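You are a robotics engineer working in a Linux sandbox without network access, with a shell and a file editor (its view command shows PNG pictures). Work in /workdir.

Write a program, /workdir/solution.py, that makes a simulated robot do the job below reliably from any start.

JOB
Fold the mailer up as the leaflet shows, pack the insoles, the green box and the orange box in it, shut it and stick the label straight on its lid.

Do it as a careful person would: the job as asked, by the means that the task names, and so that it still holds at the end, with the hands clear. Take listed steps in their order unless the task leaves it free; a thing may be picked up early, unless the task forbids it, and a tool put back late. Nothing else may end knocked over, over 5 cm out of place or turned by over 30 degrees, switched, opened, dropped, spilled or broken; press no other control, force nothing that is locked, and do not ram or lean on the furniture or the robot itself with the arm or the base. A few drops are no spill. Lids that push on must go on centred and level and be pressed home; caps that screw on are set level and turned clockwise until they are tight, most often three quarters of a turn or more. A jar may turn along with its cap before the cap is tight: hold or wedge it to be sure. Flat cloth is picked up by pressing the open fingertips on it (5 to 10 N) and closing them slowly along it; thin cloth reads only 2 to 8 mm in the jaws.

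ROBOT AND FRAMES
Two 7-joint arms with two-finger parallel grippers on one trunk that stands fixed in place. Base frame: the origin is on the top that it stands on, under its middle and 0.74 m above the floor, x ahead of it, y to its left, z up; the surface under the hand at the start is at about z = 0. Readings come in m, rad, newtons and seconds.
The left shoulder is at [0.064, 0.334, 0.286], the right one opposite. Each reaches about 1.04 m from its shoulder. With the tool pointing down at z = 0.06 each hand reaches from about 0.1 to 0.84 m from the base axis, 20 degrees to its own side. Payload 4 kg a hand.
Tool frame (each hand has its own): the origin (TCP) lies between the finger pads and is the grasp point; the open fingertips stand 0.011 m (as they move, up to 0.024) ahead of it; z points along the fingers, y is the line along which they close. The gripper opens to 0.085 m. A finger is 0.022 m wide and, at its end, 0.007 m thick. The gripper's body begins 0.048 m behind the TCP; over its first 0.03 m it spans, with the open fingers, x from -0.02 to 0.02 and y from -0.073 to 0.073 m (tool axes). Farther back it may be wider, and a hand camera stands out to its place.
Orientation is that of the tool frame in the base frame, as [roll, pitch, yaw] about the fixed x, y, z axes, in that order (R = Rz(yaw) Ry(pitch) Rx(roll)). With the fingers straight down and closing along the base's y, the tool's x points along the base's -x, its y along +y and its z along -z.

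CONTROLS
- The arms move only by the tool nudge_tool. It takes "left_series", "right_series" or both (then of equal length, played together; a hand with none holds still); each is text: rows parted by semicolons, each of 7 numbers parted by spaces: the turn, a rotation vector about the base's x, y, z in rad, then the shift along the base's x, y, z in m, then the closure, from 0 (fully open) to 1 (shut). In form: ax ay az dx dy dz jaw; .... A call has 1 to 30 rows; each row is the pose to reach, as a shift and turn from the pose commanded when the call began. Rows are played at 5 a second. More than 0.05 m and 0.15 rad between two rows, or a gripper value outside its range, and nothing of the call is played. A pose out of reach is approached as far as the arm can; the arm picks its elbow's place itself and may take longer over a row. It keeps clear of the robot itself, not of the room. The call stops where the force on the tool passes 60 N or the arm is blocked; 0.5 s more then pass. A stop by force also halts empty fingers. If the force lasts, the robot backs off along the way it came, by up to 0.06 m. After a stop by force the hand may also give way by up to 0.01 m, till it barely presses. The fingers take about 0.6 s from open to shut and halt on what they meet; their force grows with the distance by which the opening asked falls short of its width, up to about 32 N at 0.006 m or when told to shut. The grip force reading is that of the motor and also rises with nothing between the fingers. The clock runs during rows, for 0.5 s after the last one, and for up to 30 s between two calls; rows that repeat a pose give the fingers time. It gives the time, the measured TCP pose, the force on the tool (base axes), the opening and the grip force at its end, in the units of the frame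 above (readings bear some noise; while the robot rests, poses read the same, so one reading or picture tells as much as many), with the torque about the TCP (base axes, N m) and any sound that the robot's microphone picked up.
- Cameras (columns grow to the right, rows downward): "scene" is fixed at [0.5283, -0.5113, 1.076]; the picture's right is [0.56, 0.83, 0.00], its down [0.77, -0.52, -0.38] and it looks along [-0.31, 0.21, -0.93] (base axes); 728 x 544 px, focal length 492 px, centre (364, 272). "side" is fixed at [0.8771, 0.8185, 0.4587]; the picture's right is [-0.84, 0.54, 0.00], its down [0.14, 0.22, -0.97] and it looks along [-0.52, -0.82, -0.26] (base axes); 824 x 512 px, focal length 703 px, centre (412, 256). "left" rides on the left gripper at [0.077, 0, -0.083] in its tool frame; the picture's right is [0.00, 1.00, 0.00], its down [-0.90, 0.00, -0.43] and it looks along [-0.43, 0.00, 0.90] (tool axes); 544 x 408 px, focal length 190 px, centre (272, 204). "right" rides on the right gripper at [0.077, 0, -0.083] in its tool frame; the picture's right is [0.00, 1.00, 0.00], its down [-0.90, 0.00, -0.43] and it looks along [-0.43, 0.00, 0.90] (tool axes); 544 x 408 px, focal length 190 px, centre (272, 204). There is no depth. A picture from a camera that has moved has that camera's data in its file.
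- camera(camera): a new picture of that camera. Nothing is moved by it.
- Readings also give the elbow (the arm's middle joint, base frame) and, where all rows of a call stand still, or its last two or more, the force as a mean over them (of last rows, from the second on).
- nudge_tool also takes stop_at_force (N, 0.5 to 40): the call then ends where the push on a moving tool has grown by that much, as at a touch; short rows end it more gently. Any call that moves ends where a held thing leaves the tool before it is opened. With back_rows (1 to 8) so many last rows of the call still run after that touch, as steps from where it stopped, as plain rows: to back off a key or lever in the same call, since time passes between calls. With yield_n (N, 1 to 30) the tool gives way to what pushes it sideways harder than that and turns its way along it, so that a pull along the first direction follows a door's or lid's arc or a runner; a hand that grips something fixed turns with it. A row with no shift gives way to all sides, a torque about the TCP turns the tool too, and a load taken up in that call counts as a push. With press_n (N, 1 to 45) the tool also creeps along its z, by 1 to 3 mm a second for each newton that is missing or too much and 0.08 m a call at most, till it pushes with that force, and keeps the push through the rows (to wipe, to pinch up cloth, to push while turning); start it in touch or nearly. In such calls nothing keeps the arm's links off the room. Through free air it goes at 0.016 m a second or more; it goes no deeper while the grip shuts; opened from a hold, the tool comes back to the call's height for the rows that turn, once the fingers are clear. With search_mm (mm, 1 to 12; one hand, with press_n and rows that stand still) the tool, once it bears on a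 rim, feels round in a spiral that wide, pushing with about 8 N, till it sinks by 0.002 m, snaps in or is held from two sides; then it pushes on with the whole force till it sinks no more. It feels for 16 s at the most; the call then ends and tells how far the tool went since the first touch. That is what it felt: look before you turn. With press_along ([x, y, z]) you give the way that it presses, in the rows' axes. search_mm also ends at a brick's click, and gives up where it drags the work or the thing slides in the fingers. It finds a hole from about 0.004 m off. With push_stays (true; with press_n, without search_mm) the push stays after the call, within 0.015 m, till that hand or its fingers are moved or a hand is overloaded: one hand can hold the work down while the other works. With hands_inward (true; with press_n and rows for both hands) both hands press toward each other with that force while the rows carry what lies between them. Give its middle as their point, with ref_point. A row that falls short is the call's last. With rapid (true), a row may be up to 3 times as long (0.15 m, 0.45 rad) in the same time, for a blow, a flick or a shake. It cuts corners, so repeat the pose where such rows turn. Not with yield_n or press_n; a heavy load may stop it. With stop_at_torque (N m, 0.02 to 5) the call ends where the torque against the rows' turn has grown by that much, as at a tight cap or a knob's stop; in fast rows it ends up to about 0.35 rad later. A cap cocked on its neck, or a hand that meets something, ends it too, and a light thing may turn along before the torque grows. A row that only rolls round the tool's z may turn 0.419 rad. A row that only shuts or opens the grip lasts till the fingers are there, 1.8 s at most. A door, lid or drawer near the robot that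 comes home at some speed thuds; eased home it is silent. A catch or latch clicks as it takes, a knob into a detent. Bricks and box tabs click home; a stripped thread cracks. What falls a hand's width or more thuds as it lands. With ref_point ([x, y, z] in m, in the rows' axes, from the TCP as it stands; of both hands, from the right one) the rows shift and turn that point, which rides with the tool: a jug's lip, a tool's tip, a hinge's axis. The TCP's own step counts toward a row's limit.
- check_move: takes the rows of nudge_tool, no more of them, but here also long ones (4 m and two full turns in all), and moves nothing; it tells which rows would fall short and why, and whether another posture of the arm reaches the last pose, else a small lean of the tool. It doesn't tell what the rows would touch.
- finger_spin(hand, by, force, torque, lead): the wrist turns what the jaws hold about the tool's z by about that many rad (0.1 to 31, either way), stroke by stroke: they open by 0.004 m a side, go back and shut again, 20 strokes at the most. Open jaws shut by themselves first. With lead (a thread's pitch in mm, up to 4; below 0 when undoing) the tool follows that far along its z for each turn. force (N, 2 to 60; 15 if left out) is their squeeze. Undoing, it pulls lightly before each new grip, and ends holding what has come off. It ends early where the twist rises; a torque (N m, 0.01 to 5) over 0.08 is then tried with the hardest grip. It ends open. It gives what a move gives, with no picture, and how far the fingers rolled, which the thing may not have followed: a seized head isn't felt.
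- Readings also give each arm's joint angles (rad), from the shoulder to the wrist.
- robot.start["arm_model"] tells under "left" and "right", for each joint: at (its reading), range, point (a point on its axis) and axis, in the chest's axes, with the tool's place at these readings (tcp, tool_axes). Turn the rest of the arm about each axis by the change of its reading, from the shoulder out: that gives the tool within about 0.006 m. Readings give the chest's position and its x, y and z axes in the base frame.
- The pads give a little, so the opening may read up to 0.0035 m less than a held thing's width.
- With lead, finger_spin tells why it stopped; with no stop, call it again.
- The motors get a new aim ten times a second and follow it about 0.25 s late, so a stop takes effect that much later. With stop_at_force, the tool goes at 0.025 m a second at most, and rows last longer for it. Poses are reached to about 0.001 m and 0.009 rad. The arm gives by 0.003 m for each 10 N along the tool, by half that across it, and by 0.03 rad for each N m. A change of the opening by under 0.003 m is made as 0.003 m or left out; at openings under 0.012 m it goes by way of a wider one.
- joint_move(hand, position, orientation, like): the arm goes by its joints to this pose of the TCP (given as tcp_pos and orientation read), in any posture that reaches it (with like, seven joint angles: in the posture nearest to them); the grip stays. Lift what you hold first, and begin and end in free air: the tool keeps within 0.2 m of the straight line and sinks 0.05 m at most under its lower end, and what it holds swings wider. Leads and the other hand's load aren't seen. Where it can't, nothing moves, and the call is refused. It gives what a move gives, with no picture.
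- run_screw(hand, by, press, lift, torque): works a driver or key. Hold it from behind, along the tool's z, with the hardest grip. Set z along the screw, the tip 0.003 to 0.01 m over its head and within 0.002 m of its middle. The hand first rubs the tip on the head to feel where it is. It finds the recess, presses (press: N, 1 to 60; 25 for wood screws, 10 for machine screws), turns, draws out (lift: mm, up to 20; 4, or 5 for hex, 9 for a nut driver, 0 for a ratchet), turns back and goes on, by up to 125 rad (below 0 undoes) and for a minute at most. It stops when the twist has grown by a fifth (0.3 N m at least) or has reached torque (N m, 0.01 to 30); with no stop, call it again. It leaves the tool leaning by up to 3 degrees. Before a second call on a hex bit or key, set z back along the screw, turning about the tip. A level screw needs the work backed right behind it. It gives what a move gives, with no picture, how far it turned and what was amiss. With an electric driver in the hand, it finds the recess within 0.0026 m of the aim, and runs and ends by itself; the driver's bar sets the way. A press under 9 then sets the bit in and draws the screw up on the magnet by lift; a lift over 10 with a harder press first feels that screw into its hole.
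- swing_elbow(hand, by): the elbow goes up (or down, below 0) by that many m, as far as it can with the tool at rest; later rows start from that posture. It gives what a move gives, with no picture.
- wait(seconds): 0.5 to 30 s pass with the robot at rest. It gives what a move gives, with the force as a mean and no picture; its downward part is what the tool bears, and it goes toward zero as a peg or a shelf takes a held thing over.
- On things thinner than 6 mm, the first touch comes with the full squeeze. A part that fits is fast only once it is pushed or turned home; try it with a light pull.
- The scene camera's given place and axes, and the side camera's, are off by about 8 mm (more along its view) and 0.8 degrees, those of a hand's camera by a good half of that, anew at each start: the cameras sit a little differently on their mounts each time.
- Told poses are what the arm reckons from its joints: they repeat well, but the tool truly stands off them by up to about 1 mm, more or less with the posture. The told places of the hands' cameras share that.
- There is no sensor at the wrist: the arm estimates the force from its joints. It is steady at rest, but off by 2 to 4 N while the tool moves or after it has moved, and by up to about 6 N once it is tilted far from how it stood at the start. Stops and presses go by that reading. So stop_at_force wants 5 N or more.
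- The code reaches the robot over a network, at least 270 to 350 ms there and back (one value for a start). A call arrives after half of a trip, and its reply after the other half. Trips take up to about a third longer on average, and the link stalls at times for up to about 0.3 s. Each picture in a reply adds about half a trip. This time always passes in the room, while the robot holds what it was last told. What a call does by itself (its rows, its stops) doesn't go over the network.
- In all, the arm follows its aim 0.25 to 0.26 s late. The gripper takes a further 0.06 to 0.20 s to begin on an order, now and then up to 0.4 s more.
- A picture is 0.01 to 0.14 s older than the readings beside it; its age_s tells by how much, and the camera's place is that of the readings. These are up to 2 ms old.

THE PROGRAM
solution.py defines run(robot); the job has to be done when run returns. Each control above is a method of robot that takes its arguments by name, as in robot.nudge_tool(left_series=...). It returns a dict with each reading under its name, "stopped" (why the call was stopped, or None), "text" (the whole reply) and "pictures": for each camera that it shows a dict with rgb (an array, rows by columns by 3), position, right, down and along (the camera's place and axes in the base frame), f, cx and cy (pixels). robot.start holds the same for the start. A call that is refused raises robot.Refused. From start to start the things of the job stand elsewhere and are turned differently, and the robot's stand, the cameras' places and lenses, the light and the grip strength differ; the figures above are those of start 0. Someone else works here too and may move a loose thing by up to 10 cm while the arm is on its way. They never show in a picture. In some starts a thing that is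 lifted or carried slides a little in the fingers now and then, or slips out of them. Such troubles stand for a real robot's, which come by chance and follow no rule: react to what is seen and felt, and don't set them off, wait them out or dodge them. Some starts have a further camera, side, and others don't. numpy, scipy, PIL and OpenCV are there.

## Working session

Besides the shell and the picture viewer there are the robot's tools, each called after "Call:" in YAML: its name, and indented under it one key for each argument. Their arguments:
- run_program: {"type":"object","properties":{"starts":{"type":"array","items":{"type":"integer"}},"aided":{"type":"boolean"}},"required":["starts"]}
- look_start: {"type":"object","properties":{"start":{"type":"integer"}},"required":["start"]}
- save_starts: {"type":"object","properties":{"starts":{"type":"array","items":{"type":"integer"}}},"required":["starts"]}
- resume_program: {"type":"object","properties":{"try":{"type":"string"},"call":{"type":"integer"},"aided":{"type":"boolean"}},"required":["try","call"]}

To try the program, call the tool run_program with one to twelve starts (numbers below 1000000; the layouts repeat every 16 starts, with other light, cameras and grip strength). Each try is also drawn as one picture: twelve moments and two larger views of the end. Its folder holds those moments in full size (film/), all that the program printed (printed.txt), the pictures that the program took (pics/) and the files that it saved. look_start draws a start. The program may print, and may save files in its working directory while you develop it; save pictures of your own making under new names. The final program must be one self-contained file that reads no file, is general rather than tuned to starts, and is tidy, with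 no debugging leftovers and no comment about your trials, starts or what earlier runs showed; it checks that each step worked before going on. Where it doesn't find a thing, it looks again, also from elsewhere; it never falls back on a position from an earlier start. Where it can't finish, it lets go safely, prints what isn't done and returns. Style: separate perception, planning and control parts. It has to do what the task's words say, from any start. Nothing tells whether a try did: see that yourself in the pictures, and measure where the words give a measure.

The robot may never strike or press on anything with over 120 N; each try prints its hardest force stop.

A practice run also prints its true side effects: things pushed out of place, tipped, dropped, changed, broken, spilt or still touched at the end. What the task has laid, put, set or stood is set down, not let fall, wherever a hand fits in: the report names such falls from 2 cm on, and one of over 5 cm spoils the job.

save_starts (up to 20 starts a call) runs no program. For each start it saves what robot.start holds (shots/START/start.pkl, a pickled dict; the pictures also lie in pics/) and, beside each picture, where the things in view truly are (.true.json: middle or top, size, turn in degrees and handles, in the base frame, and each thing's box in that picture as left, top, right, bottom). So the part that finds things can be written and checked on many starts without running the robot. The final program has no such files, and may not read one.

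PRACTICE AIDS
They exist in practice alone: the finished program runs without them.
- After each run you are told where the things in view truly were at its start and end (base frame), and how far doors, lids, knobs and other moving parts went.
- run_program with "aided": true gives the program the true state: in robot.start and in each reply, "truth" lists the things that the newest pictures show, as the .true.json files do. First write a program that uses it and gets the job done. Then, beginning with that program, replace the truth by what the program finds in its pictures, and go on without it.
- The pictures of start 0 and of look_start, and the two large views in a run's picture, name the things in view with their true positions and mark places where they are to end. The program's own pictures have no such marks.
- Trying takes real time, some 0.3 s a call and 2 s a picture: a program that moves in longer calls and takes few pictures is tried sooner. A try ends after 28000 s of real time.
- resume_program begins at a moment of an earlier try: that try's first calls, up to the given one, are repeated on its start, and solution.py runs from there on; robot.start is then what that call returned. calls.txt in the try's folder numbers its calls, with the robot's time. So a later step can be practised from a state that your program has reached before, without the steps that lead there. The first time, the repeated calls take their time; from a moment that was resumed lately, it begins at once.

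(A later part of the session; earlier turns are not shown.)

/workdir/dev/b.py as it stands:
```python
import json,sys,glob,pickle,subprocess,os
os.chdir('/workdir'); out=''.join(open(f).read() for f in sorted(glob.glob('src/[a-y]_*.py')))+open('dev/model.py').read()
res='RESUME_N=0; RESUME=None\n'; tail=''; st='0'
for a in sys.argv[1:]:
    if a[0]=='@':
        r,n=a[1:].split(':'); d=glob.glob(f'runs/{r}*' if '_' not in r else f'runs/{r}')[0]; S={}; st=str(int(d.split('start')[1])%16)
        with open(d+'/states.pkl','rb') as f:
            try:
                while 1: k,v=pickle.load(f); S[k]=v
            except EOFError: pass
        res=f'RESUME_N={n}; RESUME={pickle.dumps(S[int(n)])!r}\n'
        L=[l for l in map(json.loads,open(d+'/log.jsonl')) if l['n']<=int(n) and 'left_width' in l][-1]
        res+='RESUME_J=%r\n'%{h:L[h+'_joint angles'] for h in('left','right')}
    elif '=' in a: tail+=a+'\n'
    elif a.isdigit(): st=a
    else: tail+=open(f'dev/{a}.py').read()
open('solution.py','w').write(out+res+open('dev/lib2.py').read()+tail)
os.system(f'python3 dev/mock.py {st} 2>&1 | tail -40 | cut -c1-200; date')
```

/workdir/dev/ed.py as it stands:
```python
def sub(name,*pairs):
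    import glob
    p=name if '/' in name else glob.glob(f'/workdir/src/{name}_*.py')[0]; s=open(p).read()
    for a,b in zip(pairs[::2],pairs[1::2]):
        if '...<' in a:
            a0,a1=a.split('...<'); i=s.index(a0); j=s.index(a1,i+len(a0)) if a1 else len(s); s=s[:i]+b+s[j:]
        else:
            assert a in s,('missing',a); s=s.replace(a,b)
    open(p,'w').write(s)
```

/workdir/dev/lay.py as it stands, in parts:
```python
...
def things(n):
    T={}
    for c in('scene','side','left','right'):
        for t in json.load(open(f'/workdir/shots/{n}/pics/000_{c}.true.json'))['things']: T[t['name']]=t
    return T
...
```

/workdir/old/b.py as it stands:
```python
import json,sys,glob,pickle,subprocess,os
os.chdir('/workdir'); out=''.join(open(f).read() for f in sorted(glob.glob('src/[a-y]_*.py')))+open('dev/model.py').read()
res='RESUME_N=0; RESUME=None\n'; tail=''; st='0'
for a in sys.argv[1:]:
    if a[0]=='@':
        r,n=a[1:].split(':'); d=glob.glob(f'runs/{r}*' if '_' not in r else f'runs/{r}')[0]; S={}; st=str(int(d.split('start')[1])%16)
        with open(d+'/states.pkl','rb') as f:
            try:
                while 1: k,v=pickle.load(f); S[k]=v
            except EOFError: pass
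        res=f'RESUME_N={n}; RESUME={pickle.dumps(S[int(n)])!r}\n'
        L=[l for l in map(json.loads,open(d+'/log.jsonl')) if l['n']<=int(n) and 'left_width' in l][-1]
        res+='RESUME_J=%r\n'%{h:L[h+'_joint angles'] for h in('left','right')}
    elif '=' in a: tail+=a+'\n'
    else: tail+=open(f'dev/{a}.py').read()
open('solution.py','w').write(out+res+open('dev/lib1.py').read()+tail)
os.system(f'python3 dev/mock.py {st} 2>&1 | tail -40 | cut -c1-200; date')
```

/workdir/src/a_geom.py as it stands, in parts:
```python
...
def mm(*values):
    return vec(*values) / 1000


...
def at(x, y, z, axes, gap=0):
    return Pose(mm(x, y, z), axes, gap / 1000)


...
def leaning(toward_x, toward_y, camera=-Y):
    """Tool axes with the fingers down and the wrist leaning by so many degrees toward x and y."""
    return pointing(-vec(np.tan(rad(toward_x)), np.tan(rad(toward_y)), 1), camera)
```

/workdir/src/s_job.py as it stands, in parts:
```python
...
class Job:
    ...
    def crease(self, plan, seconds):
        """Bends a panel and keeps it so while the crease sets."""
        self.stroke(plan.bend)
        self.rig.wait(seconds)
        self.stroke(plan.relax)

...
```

Call:
run_program:
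  starts: [33,36,37,38,39,43,47]
  aided: true

```text
start 33: the program ran to its end; ended at 237 s after 100 calls; force stops 0; side effects: order box is still touched; order box front is still touched; picture: runs/056_start33/film.png
truly, at the start (base frame, m): mailer middle [0.157, -0.172, 0.002], turned 106.0 degrees; insoles middle [0.182, -0.628, 0.017], turned -173.0 degrees; mailer inside top [0.153, -0.173, 0.003], turned 106.0 degrees; green box middle [0.173, -0.548, 0.017], turned -173.0 degrees; orange box middle [0.163, -0.463, 0.017], turned -173.0 degrees; label middle [0.107, 0.163, 0.075], turned 62.0 degrees; work t-shirt middle [-0.102, -0.782, 0.048], its own corners (two of the hem, then the upper outer ends) [[-0.111, -0.688, 0.008], [-0.083, -0.792, 0.006], [-0.231, -0.701, 0.016], [-0.043, -0.713, 0.005]], the middle of its top edge [-0.135, -0.892, 0.008], 12% lying open; laundry tub middle [-0.125, -0.79, 0.043], turned -180.0 degrees; mailer front wall middle [0.233, -0.15, 0.002], turned to 0.0 degrees (shut 90.0, open 0.0); mailer right front ear middle [0.201, -0.043, 0.002], turned to -0.0 degrees (shut 90.0, open 0.0); mailer left front ear middle [0.263, -0.257, 0.002], turned to -0.0 degrees (shut 90.0, open 0.0); mailer right outer wall middle [0.122, -0.053, 0.002], turned to -0.0 degrees (shut 90.0, open 0.0); goods board middle [0.173, -0.553, 0.005], turned -173.0 degrees; mailer right wall top middle [0.113, -0.021, 0.002], turned to -0.0 degrees (shut 90.0, open 0.0); mailer right inner wall middle [0.103, 0.011, 0.002], turned to -0.0 degrees (shut 90.0, open 0.0); mailer left outer wall middle [0.192, -0.291, 0.002], turned to -0.0 degrees (shut 90.0, open 0.0)
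truly, at the end (base frame, m): mailer middle [0.262, -0.19, 0.002], turned 91.0 degrees; insoles middle [0.182, -0.628, 0.017], turned -173.0 degrees; mailer inside top [0.258, -0.19, 0.003], turned 91.0 degrees; green box middle [0.173, -0.548, 0.017], turned -173.0 degrees; orange box middle [0.163, -0.463, 0.017], turned -173.0 degrees; label middle [0.107, 0.163, 0.075], turned 62.0 degrees; mailer front wall middle [0.311, -0.189, 0.032], turned to 90.6 degrees (shut 90.0, open 0.0); mailer left front ear middle [0.317, -0.3, 0.03], turned to -11.0 degrees (shut 90.0, open 0.0); mailer right inner wall middle [0.261, -0.085, 0.07], turned to 69.2 degrees (shut 90.0, open 0.0); mailer right lid wing middle [0.196, -0.092, 0.11], turned to 39.4 degrees (shut 90.0, open 0.0); mailer left outer wall middle [0.265, -0.314, 0.002], turned to 0.7 degrees (shut 90.0, open 0.0); mailer right wall top middle [0.261, -0.059, 0.053], turned to 31.7 degrees (shut 90.0, open 0.0); mailer right front ear middle [0.288, -0.1, 0.03], turned to 89.4 degrees (shut 90.0, open 0.0); mailer right back ear middle [0.223, -0.099, 0.037], turned to 83.8 degrees (shut 90.0, open 0.0); mailer left wall top middle [0.265, -0.348, 0.003], turned to -1.3 degrees (shut 90.0, open 0.0); mailer right outer wall middle [0.261, -0.078, 0.026], turned to 51.6 degrees (shut 90.0, open 0.0)
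truly, parts that move: mailer front wall turns from 90 (shut) to 0 (open) degrees: 0 at the start, 0 to 145.9 on the way, 90.6 at the end; mailer right front ear turns from 90 (shut) to 0 (open) degrees: -0 at the start, -26.4 to 160.4 on the way, 89.4 at the end; mailer left front ear turns from 90 (shut) to 0 (open) degrees: -0 at the start, -26.4 to -0 on the way, -11 at the end; mailer right outer wall turns from 90 (shut) to 0 (open) degrees: -0 at the start, -0 to 90.5 on the way, 51.6 at the end; mailer right wall top turns from 90 (shut) to 0 (open) degrees: -0 at the start, -0 to 60.8 on the way, 31.7 at the end; mailer right inner wall turns from 90 (shut) to 0 (open) degrees: -0 at the start, -0 to 120.8 on the way, 69.2 at the end; mailer left outer wall turns from 90 (shut) to 0 (open) degrees: -0 at the start, -0.1 to 0.9 on the way, 0.7 at the end; mailer right back ear turns from 90 (shut) to 0 (open) degrees: 0 at the start, -9.7 to 148.8 on the way, 83.8 at the end
0:5 1:17 2:52 TROUBLE fold_side:roll.release the tab did not click home
[100] t237 M(262,-190,91) F91 B71 L5 K23 Ef+89 Eb+84 O+90 T+32 I+69 W+39 Ef--11 Eb--10

start 36: the program ran to its end; ended at 218 s after 90 calls; force stops 0; side effects: order box is still touched; order box front is still touched; picture: runs/056_start36/film.png
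truly, at the start (base frame, m): mailer middle [0.222, -0.276, 0.002], turned 87.0 degrees; insoles middle [0.086, -0.572, 0.017], turned 68.0 degrees; mailer inside top [0.218, -0.276, 0.003], turned 87.0 degrees; green box middle [0.161, -0.602, 0.017], turned 68.0 degrees; orange box middle [0.24, -0.634, 0.017], turned 68.0 degrees; label middle [0.204, 0.139, 0.075], turned 88.0 degrees; work t-shirt middle [-0.052, -0.882, 0.048], its own corners (two of the hem, then the upper outer ends) [[-0.061, -0.788, 0.008], [-0.033, -0.892, 0.006], [-0.181, -0.801, 0.016], [0.007, -0.813, 0.005]], the middle of its top edge [-0.085, -0.992, 0.008], 12% lying open; mailer right inner wall middle [0.231, -0.085, 0.002], turned to -0.0 degrees (shut 90.0, open 0.0); mailer right front ear middle [0.305, -0.168, 0.002], turned to -0.0 degrees (shut 90.0, open 0.0); mailer right wall top middle [0.229, -0.118, 0.002], turned to -0.0 degrees (shut 90.0, open 0.0); laundry tub middle [-0.075, -0.89, 0.043], turned -180.0 degrees; mailer right outer wall middle [0.228, -0.152, 0.002], turned to -0.0 degrees (shut 90.0, open 0.0); label feeder middle [0.154, 0.141, 0.038], turned 88.0 degrees; goods board middle [0.157, -0.601, 0.005], turned 68.0 degrees; mailer right back ear middle [0.149, -0.161, 0.002], turned to 0.0 degrees (shut 90.0, open 0.0); mailer front wall middle [0.301, -0.279, 0.002], turned to 0.0 degrees (shut 90.0, open 0.0)
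truly, at the end (base frame, m): mailer middle [0.281, -0.179, 0.002], turned 90.0 degrees; insoles middle [0.086, -0.572, 0.017], turned 68.0 degrees; mailer inside top [0.277, -0.179, 0.003], turned 90.0 degrees; green box middle [0.161, -0.602, 0.017], turned 68.0 degrees; orange box middle [0.24, -0.634, 0.017], turned 68.0 degrees; label middle [0.204, 0.139, 0.075], turned 88.0 degrees; mailer front wall middle [0.329, -0.179, 0.032], turned to 90.3 degrees (shut 90.0, open 0.0); mailer left front ear middle [0.334, -0.29, 0.031], turned to -11.3 degrees (shut 90.0, open 0.0); mailer right inner wall middle [0.281, -0.073, 0.07], turned to 69.0 degrees (shut 90.0, open 0.0); mailer right lid wing middle [0.216, -0.075, 0.109], turned to 13.6 degrees (shut 90.0, open 0.0); mailer left outer wall middle [0.281, -0.303, 0.002], turned to 0.6 degrees (shut 90.0, open 0.0); mailer right wall top middle [0.281, -0.047, 0.053], turned to 32.3 degrees (shut 90.0, open 0.0); mailer right front ear middle [0.308, -0.089, 0.03], turned to 89.7 degrees (shut 90.0, open 0.0); mailer back wall middle [0.225, -0.179, 0.032], turned to 78.6 degrees (shut 90.0, open 0.0); mailer right back ear middle [0.247, -0.087, 0.034], turned to 85.4 degrees (shut 90.0, open 0.0); mailer left wall top middle [0.281, -0.337, 0.002], turned to -1.1 degrees (shut 90.0, open 0.0)
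truly, parts that move: mailer right inner wall turns from 90 (shut) to 0 (open) degrees: -0 at the start, -0 to 120.9 on the way, 69 at the end; mailer right front ear turns from 90 (shut) to 0 (open) degrees: -0 at the start, -26.6 to 163.8 on the way, 89.7 at the end; mailer right wall top turns from 90 (shut) to 0 (open) degrees: -0 at the start, -0 to 62.8 on the way, 32.3 at the end; mailer right outer wall turns from 90 (shut) to 0 (open) degrees: -0 at the start, -0 to 90.5 on the way, 90.4 at the end; mailer right back ear turns from 90 (shut) to 0 (open) degrees: 0 at the start, -11.2 to 151.9 on the way, 85.4 at the end; mailer front wall turns from 90 (shut) to 0 (open) degrees: 0 at the start, 0 to 146 on the way, 90.3 at the end; mailer left front ear turns from 90 (shut) to 0 (open) degrees: -0 at the start, -26.6 to -0 on the way, -11.3 at the end; mailer left inner wall turns from 90 (shut) to 0 (open) degrees: -0 at the start, -0 to 1.4 on the way, 1.2 at the end
0:5 1:17 2:52 TROUBLE fold_side:roll.release the tab did not click home
[90] t218 M(280,-179,90) F90 B79 K23 Ef+90 Eb+85 O+90 T+32 I+69 W+14 Ef--11 Eb--11

start 37: the program ran to its end; ended at 219 s after 90 calls; force stops 0; side effects: order box is still touched; order box front is still touched; picture: runs/056_start37/film.png
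truly, at the start (base frame, m): mailer middle [0.187, -0.134, 0.002], turned 55.0 degrees; insoles middle [0.249, -0.485, 0.017], turned -14.0 degrees; mailer inside top [0.183, -0.131, 0.003], turned 55.0 degrees; green box middle [0.23, -0.563, 0.017], turned -14.0 degrees; orange box middle [0.21, -0.645, 0.017], turned -14.0 degrees; label middle [0.2, 0.146, 0.075], turned 88.0 degrees; mailer right front ear middle [0.315, -0.088, 0.002], turned to -0.0 degrees (shut 90.0, open 0.0); mailer right inner wall middle [0.297, 0.022, 0.002], turned to -0.0 degrees (shut 90.0, open 0.0); mailer right wall top middle [0.278, -0.005, 0.002], turned to -0.0 degrees (shut 90.0, open 0.0); mailer right outer wall middle [0.259, -0.033, 0.002], turned to -0.0 degrees (shut 90.0, open 0.0); mailer front wall middle [0.251, -0.179, 0.002], turned to 0.0 degrees (shut 90.0, open 0.0); mailer right back ear middle [0.188, 0.002, 0.002], turned to 0.0 degrees (shut 90.0, open 0.0); work t-shirt middle [-0.052, -0.782, 0.048], its own corners (two of the hem, then the upper outer ends) [[-0.061, -0.688, 0.008], [-0.033, -0.792, 0.006], [-0.181, -0.701, 0.016], [0.007, -0.713, 0.005]], the middle of its top edge [-0.085, -0.892, 0.008], 12% lying open; goods board middle [0.231, -0.558, 0.005], turned -14.0 degrees; laundry tub middle [-0.075, -0.79, 0.043], turned -180.0 degrees; mailer back wall middle [0.122, -0.087, 0.002], turned to -0.0 degrees (shut 90.0, open 0.0)
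truly, at the end (base frame, m): mailer middle [0.281, -0.171, 0.002], turned 90.0 degrees; insoles middle [0.249, -0.485, 0.017], turned -14.0 degrees; mailer inside top [0.277, -0.171, 0.003], turned 90.0 degrees; green box middle [0.23, -0.563, 0.017], turned -14.0 degrees; orange box middle [0.21, -0.645, 0.017], turned -14.0 degrees; label middle [0.2, 0.146, 0.075], turned 88.0 degrees; mailer front wall middle [0.33, -0.171, 0.032], turned to 90.1 degrees (shut 90.0, open 0.0); mailer left front ear middle [0.333, -0.282, 0.03], turned to -10.8 degrees (shut 90.0, open 0.0); mailer right inner wall middle [0.281, -0.065, 0.07], turned to 69.5 degrees (shut 90.0, open 0.0); mailer right lid wing middle [0.216, -0.068, 0.109], turned to 17.3 degrees (shut 90.0, open 0.0); mailer left outer wall middle [0.28, -0.295, 0.002], turned to 0.6 degrees (shut 90.0, open 0.0); mailer right wall top middle [0.281, -0.039, 0.053], turned to 31.9 degrees (shut 90.0, open 0.0); mailer right front ear middle [0.309, -0.081, 0.031], turned to 89.9 degrees (shut 90.0, open 0.0); mailer right back ear middle [0.247, -0.079, 0.035], turned to 83.8 degrees (shut 90.0, open 0.0); mailer back wall middle [0.225, -0.171, 0.032], turned to 77.5 degrees (shut 90.0, open 0.0); mailer left wall top middle [0.28, -0.329, 0.002], turned to -1.1 degrees (shut 90.0, open 0.0)
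truly, parts that move: mailer right front ear turns from 90 (shut) to 0 (open) degrees: -0 at the start, -25.9 to 166.8 on the way, 89.9 at the end; mailer right inner wall turns from 90 (shut) to 0 (open) degrees: -0 at the start, -0 to 120.9 on the way, 69.5 at the end; mailer right wall top turns from 90 (shut) to 0 (open) degrees: -0 at the start, -0 to 60.2 on the way, 31.9 at the end; mailer right outer wall turns from 90 (shut) to 0 (open) degrees: -0 at the start, -0 to 90.5 on the way, 90.4 at the end; mailer front wall turns from 90 (shut) to 0 (open) degrees: 0 at the start, 0 to 145.7 on the way, 90.1 at the end; mailer right back ear turns from 90 (shut) to 0 (open) degrees: 0 at the start, -11 to 149.1 on the way, 83.8 at the end; mailer back wall turns from 90 (shut) to 0 (open) degrees: -0 at the start, -0 to 147.8 on the way, 77.5 at the end; mailer right lid wing turns from 90 (shut) to 0 (open) degrees: 0 at the start, 0 to 17.7 on the way, 17.3 at the end
0:5 1:17 2:52 TROUBLE fold_side:roll.release the tab did not click home
[90] t219 M(281,-171,90) F90 B78 K24 Ef+90 Eb+84 O+90 T+32 I+70 W+17 Ef--11 Eb--11

start 38: the program ran to its end; ended at 231 s after 99 calls; force stops 0; side effects: order box is still touched; order box front is still touched; picture: runs/056_start38/film.png
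truly, at the start (base frame, m): mailer middle [0.216, -0.17, 0.002], turned 72.0 degrees; insoles middle [0.242, -0.61, 0.017], turned -180.0 degrees; mailer inside top [0.212, -0.169, 0.003], turned 72.0 degrees; green box middle [0.242, -0.53, 0.017], turned -180.0 degrees; orange box middle [0.242, -0.445, 0.017], turned -180.0 degrees; label middle [0.25, 0.181, 0.075], turned 103.0 degrees; mailer right front ear middle [0.324, -0.087, 0.002], turned to -0.0 degrees (shut 90.0, open 0.0); mailer right inner wall middle [0.274, 0.012, 0.002], turned to -0.0 degrees (shut 90.0, open 0.0); mailer right wall top middle [0.264, -0.019, 0.002], turned to -0.0 degrees (shut 90.0, open 0.0); mailer right outer wall middle [0.254, -0.052, 0.002], turned to -0.0 degrees (shut 90.0, open 0.0); mailer front wall middle [0.292, -0.194, 0.002], turned to 0.0 degrees (shut 90.0, open 0.0); mailer right back ear middle [0.175, -0.04, 0.002], turned to 0.0 degrees (shut 90.0, open 0.0); label feeder middle [0.202, 0.17, 0.038], turned 103.0 degrees; mailer back wall middle [0.14, -0.146, 0.002], turned to -0.0 degrees (shut 90.0, open 0.0); mailer right lid wing middle [0.098, -0.023, 0.002], turned to 0.0 degrees (shut 90.0, open 0.0); goods board middle [0.242, -0.535, 0.005], turned -180.0 degrees
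truly, at the end (base frame, m): mailer middle [0.29, -0.163, 0.002], turned 83.0 degrees; insoles middle [0.242, -0.61, 0.017], turned -180.0 degrees; mailer inside top [0.287, -0.163, 0.003], turned 83.0 degrees; green box middle [0.242, -0.53, 0.017], turned -180.0 degrees; orange box middle [0.242, -0.445, 0.017], turned -180.0 degrees; label middle [0.25, 0.181, 0.075], turned 103.0 degrees; mailer left front ear middle [0.329, -0.28, 0.031], turned to -11.6 degrees (shut 90.0, open 0.0); mailer front wall middle [0.339, -0.17, 0.032], turned to 90.0 degrees (shut 90.0, open 0.0); mailer right inner wall middle [0.304, -0.059, 0.07], turned to 69.7 degrees (shut 90.0, open 0.0); mailer right lid wing middle [0.238, -0.052, 0.108], turned to 14.5 degrees (shut 90.0, open 0.0); mailer left outer wall middle [0.274, -0.286, 0.002], turned to 0.5 degrees (shut 90.0, open 0.0); mailer right wall top middle [0.308, -0.033, 0.053], turned to 31.3 degrees (shut 90.0, open 0.0); mailer right front ear middle [0.33, -0.078, 0.031], turned to 90.0 degrees (shut 90.0, open 0.0); mailer left wall top middle [0.27, -0.32, 0.002], turned to -1.2 degrees (shut 90.0, open 0.0); mailer right back ear middle [0.268, -0.068, 0.035], turned to 84.4 degrees (shut 90.0, open 0.0); mailer back wall middle [0.235, -0.156, 0.031], turned to 77.2 degrees (shut 90.0, open 0.0)
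truly, parts that move: mailer right front ear turns from 90 (shut) to 0 (open) degrees: -0 at the start, -27.2 to 163.9 on the way, 90 at the end; mailer right inner wall turns from 90 (shut) to 0 (open) degrees: -0 at the start, -0 to 121.9 on the way, 69.7 at the end; mailer right wall top turns from 90 (shut) to 0 (open) degrees: -0 at the start, -0 to 60.2 on the way, 31.3 at the end; mailer right outer wall turns from 90 (shut) to 0 (open) degrees: -0 at the start, -0 to 90.5 on the way, 90.4 at the end; mailer front wall turns from 90 (shut) to 0 (open) degrees: 0 at the start, 0 to 146.2 on the way, 90 at the end; mailer right back ear turns from 90 (shut) to 0 (open) degrees: 0 at the start, -10.5 to 153.9 on the way, 84.4 at the end; mailer back wall turns from 90 (shut) to 0 (open) degrees: -0 at the start, -0 to 147.5 on the way, 77.2 at the end; mailer right lid wing turns from 90 (shut) to 0 (open) degrees: 0 at the start, 0 to 14.8 on the way, 14.5 at the end
0:5 1:17 2:52 TROUBLE fold_side:roll.release the tab did not click home
[99] t231 M(290,-163,83) F90 B77 K23 Ef+90 Eb+84 O+90 T+31 I+70 W+14 Ef--12 Eb--10

start 39: the program ran to its end; ended at 216 s after 90 calls; force stops 0; side effects: order box is still touched; order box front is still touched; picture: runs/056_start39/film.png
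truly, at the start (base frame, m): mailer middle [0.197, -0.252, 0.002], turned 80.0 degrees; insoles middle [-0.003, -0.633, 0.017], turned 96.0 degrees; mailer inside top [0.193, -0.251, 0.003], turned 80.0 degrees; green box middle [0.077, -0.625, 0.017], turned 96.0 degrees; orange box middle [0.162, -0.617, 0.017], turned 96.0 degrees; label middle [0.187, 0.048, 0.075], turned 81.0 degrees; mailer left front ear middle [0.254, -0.375, 0.002], turned to -0.0 degrees (shut 90.0, open 0.0); mailer right front ear middle [0.293, -0.156, 0.002], turned to -0.0 degrees (shut 90.0, open 0.0); mailer right inner wall middle [0.23, -0.064, 0.002], turned to -0.0 degrees (shut 90.0, open 0.0); mailer left inner wall middle [0.164, -0.44, 0.002], turned to -0.0 degrees (shut 90.0, open 0.0); mailer left wall top middle [0.169, -0.407, 0.002], turned to -0.0 degrees (shut 90.0, open 0.0); mailer right wall top middle [0.224, -0.096, 0.002], turned to -0.0 degrees (shut 90.0, open 0.0); mailer left outer wall middle [0.175, -0.374, 0.002], turned to -0.0 degrees (shut 90.0, open 0.0); mailer front wall middle [0.275, -0.265, 0.002], turned to 0.0 degrees (shut 90.0, open 0.0); mailer right outer wall middle [0.218, -0.13, 0.002], turned to -0.0 degrees (shut 90.0, open 0.0)
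truly, at the end (base frame, m): mailer middle [0.301, -0.163, 0.002], turned 82.0 degrees; insoles middle [-0.003, -0.633, 0.017], turned 96.0 degrees; mailer inside top [0.297, -0.163, 0.003], turned 82.0 degrees; green box middle [0.077, -0.625, 0.017], turned 96.0 degrees; orange box middle [0.162, -0.617, 0.017], turned 96.0 degrees; label middle [0.187, 0.048, 0.075], turned 81.0 degrees; mailer front wall middle [0.35, -0.17, 0.032], turned to 90.1 degrees (shut 90.0, open 0.0); mailer left front ear middle [0.338, -0.281, 0.03], turned to -11.5 degrees (shut 90.0, open 0.0); mailer right inner wall middle [0.317, -0.058, 0.07], turned to 70.6 degrees (shut 90.0, open 0.0); mailer right lid wing middle [0.251, -0.054, 0.109], turned to 34.0 degrees (shut 90.0, open 0.0); mailer left outer wall middle [0.283, -0.286, 0.002], turned to 0.4 degrees (shut 90.0, open 0.0); mailer right wall top middle [0.321, -0.033, 0.053], turned to 30.7 degrees (shut 90.0, open 0.0); mailer right front ear middle [0.342, -0.078, 0.031], turned to 90.0 degrees (shut 90.0, open 0.0); mailer left wall top middle [0.278, -0.319, 0.002], turned to -1.2 degrees (shut 90.0, open 0.0); mailer right back ear middle [0.279, -0.066, 0.035], turned to 83.1 degrees (shut 90.0, open 0.0); mailer back wall middle [0.245, -0.155, 0.031], turned to 74.8 degrees (shut 90.0, open 0.0)
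truly, parts that move: mailer left front ear turns from 90 (shut) to 0 (open) degrees: -0 at the start, -26.9 to -0 on the way, -11.5 at the end; mailer right front ear turns from 90 (shut) to 0 (open) degrees: -0 at the start, -26.9 to 166.2 on the way, 90 at the end; mailer right inner wall turns from 90 (shut) to 0 (open) degrees: -0 at the start, -0 to 122.2 on the way, 70.6 at the end; mailer left inner wall turns from 90 (shut) to 0 (open) degrees: -0 at the start, -0 to 1.5 on the way, 1.3 at the end; mailer left wall top turns from 90 (shut) to 0 (open) degrees: -0 at the start, -1.4 to -0 on the way, -1.2 at the end; mailer right wall top turns from 90 (shut) to 0 (open) degrees: -0 at the start, -0 to 58 on the way, 30.7 at the end; mailer left outer wall turns from 90 (shut) to 0 (open) degrees: -0 at the start, -0.1 to 0.7 on the way, 0.4 at the end; mailer front wall turns from 90 (shut) to 0 (open) degrees: 0 at the start, 0 to 146.1 on the way, 90.1 at the end
0:5 1:17 2:52 TROUBLE fold_side:roll.release the tab did not click home
[90] t216 M(301,-163,82) F90 B75 K23 Ef+90 Eb+83 O+90 T+31 I+71 W+34 Ef--12 Eb--11

start 43: the program ran to its end; ended at 217 s after 89 calls; force stops 0; side effects: order box is still touched; order box front is still touched; picture: runs/056_start43/film.png
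truly, at the start (base frame, m): mailer middle [0.221, -0.19, 0.002], turned 127.0 degrees; insoles middle [0.053, -0.553, 0.017], turned 78.0 degrees; mailer inside top [0.218, -0.193, 0.003], turned 127.0 degrees; green box middle [0.132, -0.57, 0.017], turned 78.0 degrees; orange box middle [0.215, -0.588, 0.017], turned 78.0 degrees; label middle [0.228, 0.147, 0.075], turned 83.0 degrees; work t-shirt middle [-0.052, -0.832, 0.048], its own corners (two of the hem, then the upper outer ends) [[-0.061, -0.738, 0.008], [-0.033, -0.842, 0.006], [-0.181, -0.751, 0.016], [0.007, -0.763, 0.005]], the middle of its top edge [-0.085, -0.942, 0.008], 12% lying open; goods board middle [0.127, -0.569, 0.005], turned 78.0 degrees; laundry tub middle [-0.075, -0.84, 0.043], turned -180.0 degrees; mailer front wall middle [0.285, -0.143, 0.002], turned to 0.0 degrees (shut 90.0, open 0.0); mailer left front ear middle [0.35, -0.233, 0.002], turned to -0.0 degrees (shut 90.0, open 0.0); mailer right front ear middle [0.217, -0.055, 0.002], turned to -0.0 degrees (shut 90.0, open 0.0); mailer left lid wing middle [0.156, -0.368, 0.002], turned to 0.0 degrees (shut 90.0, open 0.0)
truly, at the end (base frame, m): mailer middle [0.291, -0.172, 0.002], turned 89.0 degrees; insoles middle [0.053, -0.553, 0.017], turned 78.0 degrees; mailer inside top [0.287, -0.172, 0.003], turned 89.0 degrees; green box middle [0.132, -0.57, 0.017], turned 78.0 degrees; orange box middle [0.215, -0.588, 0.017], turned 78.0 degrees; label middle [0.228, 0.147, 0.075], turned 83.0 degrees; mailer front wall middle [0.34, -0.173, 0.032], turned to 89.9 degrees (shut 90.0, open 0.0); mailer left front ear middle [0.342, -0.284, 0.031], turned to -8.6 degrees (shut 90.0, open 0.0); mailer right lid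 wing middle [0.234, -0.068, 0.109], turned to 13.2 degrees (shut 90.0, open 0.0); mailer right inner wall middle [0.292, -0.069, 0.067], turned to 60.8 degrees (shut 90.0, open 0.0); mailer left outer wall middle [0.29, -0.296, 0.002], turned to 0.5 degrees (shut 90.0, open 0.0); mailer right wall top middle [0.293, -0.041, 0.053], turned to 45.5 degrees (shut 90.0, open 0.0); mailer right front ear middle [0.32, -0.082, 0.031], turned to 89.4 degrees (shut 90.0, open 0.0); mailer back wall middle [0.238, -0.172, 0.032], turned to 81.8 degrees (shut 90.0, open 0.0); mailer right back ear middle [0.26, -0.08, 0.033], turned to 84.9 degrees (shut 90.0, open 0.0); mailer left wall top middle [0.289, -0.33, 0.002], turned to -1.2 degrees (shut 90.0, open 0.0)
truly, parts that move: mailer front wall turns from 90 (shut) to 0 (open) degrees: 0 at the start, 0 to 144.3 on the way, 89.9 at the end; mailer left front ear turns from 90 (shut) to 0 (open) degrees: -0 at the start, -22 to -0 on the way, -8.6 at the end; mailer right front ear turns from 90 (shut) to 0 (open) degrees: -0 at the start, -22 to 160.6 on the way, 89.4 at the end; mailer left lid wing turns from 90 (shut) to 0 (open) degrees: 0 at the start, 0 to 0.3 on the way, 0.2 at the end; mailer right outer wall turns from 90 (shut) to 0 (open) degrees: -0 at the start, -0 to 90.5 on the way, 90.5 at the end; mailer right wall top turns from 90 (shut) to 0 (open) degrees: -0 at the start, -0 to 83.5 on the way, 45.5 at the end; mailer right inner wall turns from 90 (shut) to 0 (open) degrees: -0 at the start, -0 to 110.3 on the way, 60.8 at the end; mailer left inner wall turns from 90 (shut) to 0 (open) degrees: -0 at the start, -0 to 1.4 on the way, 1.2 at the end
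0:5 1:16 2:51 TROUBLE fold_side:roll.release the tab did not click home
[89] t217 M(291,-172,89) F90 B82 K23 Ef+89 Eb+85 O+90 T+46 I+61 W+13 Ef--9 Eb--10

start 47: the program ran to its end; ended at 603 s after 273 calls; force stops 0; side effects: none; picture: runs/056_start47/film.png
truly, at the start (base frame, m): mailer middle [0.152, -0.175, 0.002], turned 79.0 degrees; insoles middle [-0.008, -0.566, 0.017], turned 87.0 degrees; mailer inside top [0.148, -0.174, 0.003], turned 79.0 degrees; green box middle [0.072, -0.571, 0.017], turned 87.0 degrees; orange box middle [0.157, -0.576, 0.017], turned 87.0 degrees; label middle [0.108, 0.165, 0.075], turned 115.0 degrees; work t-shirt middle [-0.102, -0.832, 0.048], its own corners (two of the hem, then the upper outer ends) [[-0.111, -0.738, 0.008], [-0.083, -0.842, 0.006], [-0.231, -0.751, 0.016], [-0.043, -0.763, 0.005]], the middle of its top edge [-0.135, -0.942, 0.008], 12% lying open; mailer right front ear middle [0.25, -0.081, 0.002], turned to -0.0 degrees (shut 90.0, open 0.0); laundry tub middle [-0.125, -0.84, 0.043], turned -180.0 degrees; mailer right inner wall middle [0.189, 0.012, 0.002], turned to -0.0 degrees (shut 90.0, open 0.0); mailer right wall top middle [0.182, -0.02, 0.002], turned to -0.0 degrees (shut 90.0, open 0.0); mailer right outer wall middle [0.176, -0.053, 0.002], turned to -0.0 degrees (shut 90.0, open 0.0); mailer front wall middle [0.23, -0.19, 0.002], turned to 0.0 degrees (shut 90.0, open 0.0); goods board middle [0.067, -0.571, 0.005], turned 87.0 degrees; mailer right back ear middle [0.097, -0.051, 0.002], turned to 0.0 degrees (shut 90.0, open 0.0); mailer left front ear middle [0.208, -0.299, 0.002], turned to -0.0 degrees (shut 90.0, open 0.0)
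truly, at the end (base frame, m): mailer middle [0.261, -0.144, 0.002], turned 101.0 degrees; insoles middle [0.263, -0.144, 0.011], turned -75.0 degrees; mailer inside top [0.257, -0.144, 0.003], turned 101.0 degrees; green box middle [0.262, -0.144, 0.027], turned -79.0 degrees; orange box middle [0.26, -0.145, 0.043], turned -79.0 degrees; label middle [0.259, -0.144, 0.063], turned 102.0 degrees; mailer lid middle [0.26, -0.144, 0.06], turned to 91.5 degrees (shut 90.0, open 0.0); mailer back wall middle [0.213, -0.152, 0.032], turned to 91.2 degrees (shut 90.0, open 0.0); mailer left wall top middle [0.277, -0.232, 0.063], turned to 89.0 degrees (shut 90.0, open 0.0); mailer right front ear middle [0.272, -0.05, 0.031], turned to 89.4 degrees (shut 90.0, open 0.0); mailer right wall top middle [0.244, -0.055, 0.063], turned to 90.0 degrees (shut 90.0, open 0.0); mailer left lid wing middle [0.274, -0.224, 0.038], turned to 91.4 degrees (shut 90.0, open 0.0); mailer left back ear middle [0.251, -0.237, 0.03], turned to 89.4 degrees (shut 90.0, open 0.0); mailer left inner wall middle [0.277, -0.228, 0.033], turned to 90.4 degrees (shut 90.0, open 0.0); mailer right lid wing middle [0.244, -0.064, 0.038], turned to 91.8 degrees (shut 90.0, open 0.0); mailer right outer wall middle [0.243, -0.052, 0.032], turned to 89.5 degrees (shut 90.0, open 0.0)
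truly, parts that move: mailer right front ear turns from 90 (shut) to 0 (open) degrees: -0 at the start, -26.9 to 163.9 on the way, 89.4 at the end; mailer right inner wall turns from 90 (shut) to 0 (open) degrees: -0 at the start, -0 to 114 on the way, 89.3 at the end; mailer right wall top turns from 90 (shut) to 0 (open) degrees: -0 at the start, -0 to 96.6 on the way, 90 at the end; mailer right outer wall turns from 90 (shut) to 0 (open) degrees: -0 at the start, -0 to 90.6 on the way, 89.5 at the end; mailer front wall turns from 90 (shut) to 0 (open) degrees: 0 at the start, 0 to 146.1 on the way, 89.2 at the end; mailer right back ear turns from 90 (shut) to 0 (open) degrees: 0 at the start, -9.4 to 153.3 on the way, 89.4 at the end; mailer left front ear turns from 90 (shut) to 0 (open) degrees: -0 at the start, -26.9 to 165.6 on the way, 89.4 at the end; mailer left inner wall turns from 90 (shut) to 0 (open) degrees: -0 at the start, -0 to 115.8 on the way, 90.4 at the end
0:5 1:17 2:52 3:108 4:156 5:168 6:180 7:192 8:233 9:249 10:273 [273] t602 M(261,-144,101) F89 B91 L92 K88 Ef+89 Eb+89 O+90 T+90 I+89 W+92 Ef-89 Eb-89 O-90 T-89 I-90 W-91
```

```bash
cd /workdir; for r in 056_36 056_43 056_47; do python3 dev/lg.py $r fold_back,crease,fold_side,carry,unhold,rise B L W+ Eb+ T+ | head -20 | tr '\n' '|'; echo; done; python3 - <<'E'
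import sys; sys.path.insert(0,'dev')
from lay import things
print(things(7)['label'])
E
grep -o '"name": "label", "centre": [^]]*]' runs/056_start39/log.jsonl | uniq -c | head
```

```text
## 056_start36|43 bend L=10|44 bend B=141 L=1|45 crease B=148|46 relax B=86|61 lift.hold Eb+=-11|69 carry B=84|73 bend B=81 Eb+=152 W+=14|75 relax Eb+=86|81 roll.right_back B=86|85 roll.raise_wall B=78 Eb+=91 T+=10|86 roll.curl T+=63|87 roll.pinch T+=59|90 roll.release Eb+=85 T+=32|
## 056_start43|42 bend L=10|43 bend B=141 L=1|44 crease B=147|45 relax B=86|60 lift.hold Eb+=-10|68 carry B=84|72 bend B=81 Eb+=151 W+=12|74 relax Eb+=85|80 roll.right_back B=86|84 roll.raise_wall B=81 Eb+=90 T+=9|85 roll.curl T+=83|87 roll.rock_out T+=69|89 roll.release Eb+=85 T+=46|
## 056_start47|43 bend L=18|44 bend B=141 L=7|45 crease B=147|46 relax B=86|59 carry Eb+=-9|78 clamp.grip B=84|83 bend B=81 Eb+=153|85 relax Eb+=86|91 roll.right_back B=87|95 roll.raise_wall Eb+=91 T+=10|96 roll.curl T+=97|97 roll.pinch Eb+=94 T+=91|98 roll.rock_out Eb+=90 T+=66|99 roll.rock_in T+=94|100 roll.release L=5|129 bend B=90|148 bend B=85 L=-49|150 relax B=89|152 carry L=-24|
{'name': 'label', 'centre': [0.187, 0.048, 0.075], 'size': [0.1, 0.066, 0.0], 'yaw': 81.0, 'tilt': 0, 'foot_top_z': [0.075, 0.076]}
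     91 "name": "label", "centre": [0.187, 0.048, 0.075]
```

```bash
cd /workdir && PYTHONPATH=dev python3 - <<'E'
from ed import sub
sub('m','mm(0, -2, -21)','mm(0, -2, -26)','at(side * 127, end * y, 30, leaning(side * 45, lean)) for y in (92, 24)','at(side * 130, end * y, 30, leaning(side * 47, lean)) for y in (90, 26)','(0, end * 92)','(0, end * 90)','(-24, 14, 162)','(-24, 14, 166)')
sub('s','self.crease(ear, 2)','self.crease(ear, 7 if end > 0 else 3)')
E
python3 dev/b.py stub @056_start36:90 FROM=99 'DO="r=plan_roll(1); e=plan_ear(1,1); j.travel(r.goes_behind); j.stroke(r.right_back); j.travel(r.looks); j.locate(); w=r.raise_wall.poses; j.travel(Way(\"left\",[w[-6].shifted(mm(20,0,30)),w[-6]])); j.stroke(Way(\"left\",w[-5:]),r.curl,r.pinch,r.rock_out,r.rock_in,r.release)"'
```

```text
mock ok, t 25
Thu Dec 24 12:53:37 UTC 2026
```

Call:
resume_program:
  try: "056_start36"
  call: 90
  aided: true

```text
start 36: the program ran to its end; ended at 246 s after 13 calls; force stops 0; side effects: order box is still touched; order box front is still touched; picture: runs/057_start36/film.png
truly, at the start (base frame, m): mailer middle [0.222, -0.276, 0.002], turned 87.0 degrees; insoles middle [0.086, -0.572, 0.017], turned 68.0 degrees; mailer inside top [0.218, -0.276, 0.003], turned 87.0 degrees; green box middle [0.161, -0.602, 0.017], turned 68.0 degrees; orange box middle [0.24, -0.634, 0.017], turned 68.0 degrees; label middle [0.204, 0.139, 0.075], turned 88.0 degrees; work t-shirt middle [-0.052, -0.882, 0.048], its own corners (two of the hem, then the upper outer ends) [[-0.061, -0.788, 0.008], [-0.033, -0.892, 0.006], [-0.181, -0.801, 0.016], [0.007, -0.813, 0.005]], the middle of its top edge [-0.085, -0.992, 0.008], 12% lying open; mailer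 right inner wall middle [0.231, -0.085, 0.002], turned to -0.0 degrees (shut 90.0, open 0.0); mailer right front ear middle [0.305, -0.168, 0.002], turned to -0.0 degrees (shut 90.0, open 0.0); mailer right wall top middle [0.229, -0.118, 0.002], turned to -0.0 degrees (shut 90.0, open 0.0); laundry tub middle [-0.075, -0.89, 0.043], turned -180.0 degrees; mailer right outer wall middle [0.228, -0.152, 0.002], turned to -0.0 degrees (shut 90.0, open 0.0); label feeder middle [0.154, 0.141, 0.038], turned 88.0 degrees; goods board middle [0.157, -0.601, 0.005], turned 68.0 degrees; mailer right back ear middle [0.149, -0.161, 0.002], turned to 0.0 degrees (shut 90.0, open 0.0); mailer front wall middle [0.301, -0.279, 0.002], turned to 0.0 degrees (shut 90.0, open 0.0)
truly, at the end (base frame, m): mailer middle [0.282, -0.178, 0.002], turned 90.0 degrees; insoles middle [0.086, -0.572, 0.017], turned 68.0 degrees; mailer inside top [0.278, -0.178, 0.003], turned 90.0 degrees; green box middle [0.161, -0.602, 0.017], turned 68.0 degrees; orange box middle [0.24, -0.634, 0.017], turned 68.0 degrees; label middle [0.204, 0.139, 0.075], turned 88.0 degrees; mailer front wall middle [0.331, -0.178, 0.032], turned to 90.2 degrees (shut 90.0, open 0.0); mailer left front ear middle [0.335, -0.289, 0.031], turned to -11.3 degrees (shut 90.0, open 0.0); mailer right lid wing middle [0.228, -0.075, 0.11], turned to 13.9 degrees (shut 90.0, open 0.0); mailer right inner wall middle [0.282, -0.073, 0.07], turned to 69.0 degrees (shut 90.0, open 0.0); mailer left outer wall middle [0.282, -0.302, 0.002], turned to 0.5 degrees (shut 90.0, open 0.0); mailer right wall top middle [0.282, -0.047, 0.053], turned to 32.3 degrees (shut 90.0, open 0.0); mailer back wall middle [0.23, -0.178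, 0.032], turned to 85.0 degrees (shut 90.0, open 0.0); mailer right front ear middle [0.309, -0.089, 0.03], turned to 90.9 degrees (shut 90.0, open 0.0); mailer lid middle [0.223, -0.178, 0.11], turned to -0.1 degrees (shut 90.0, open 0.0); mailer tuck flap middle [0.226, -0.178, 0.183], turned to 21.4 degrees (shut 90.0, open 0.0)
truly, parts that move: mailer right inner wall turns from 90 (shut) to 0 (open) degrees: -0 at the start, -0 to 120.9 on the way, 69 at the end; mailer right front ear turns from 90 (shut) to 0 (open) degrees: -0 at the start, -26.6 to 163.8 on the way, 90.9 at the end; mailer right wall top turns from 90 (shut) to 0 (open) degrees: -0 at the start, -0 to 62.8 on the way, 32.3 at the end; mailer right outer wall turns from 90 (shut) to 0 (open) degrees: -0 at the start, -0 to 90.5 on the way, 57 at the end; mailer right back ear turns from 90 (shut) to 0 (open) degrees: 0 at the start, -11.2 to 151.9 on the way, 85.5 at the end; mailer front wall turns from 90 (shut) to 0 (open) degrees: 0 at the start, 0 to 146 on the way, 90.2 at the end; mailer left front ear turns from 90 (shut) to 0 (open) degrees: -0 at the start, -26.6 to -0 on the way, -11.3 at the end; mailer left inner wall turns from 90 (shut) to 0 (open) degrees: -0 at the start, -0 to 1.4 on the way, 1.2 at the end
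  STOP 99 :r.pinch row 3 (left hand): the held thing left the tool; the commanded pose is now the 
[103] t246 M(282,-178,90) F90 B85 K23 Ef+91 Eb+86 O+57 T+32 I+69 W+14 Ef--11 Eb--11
```

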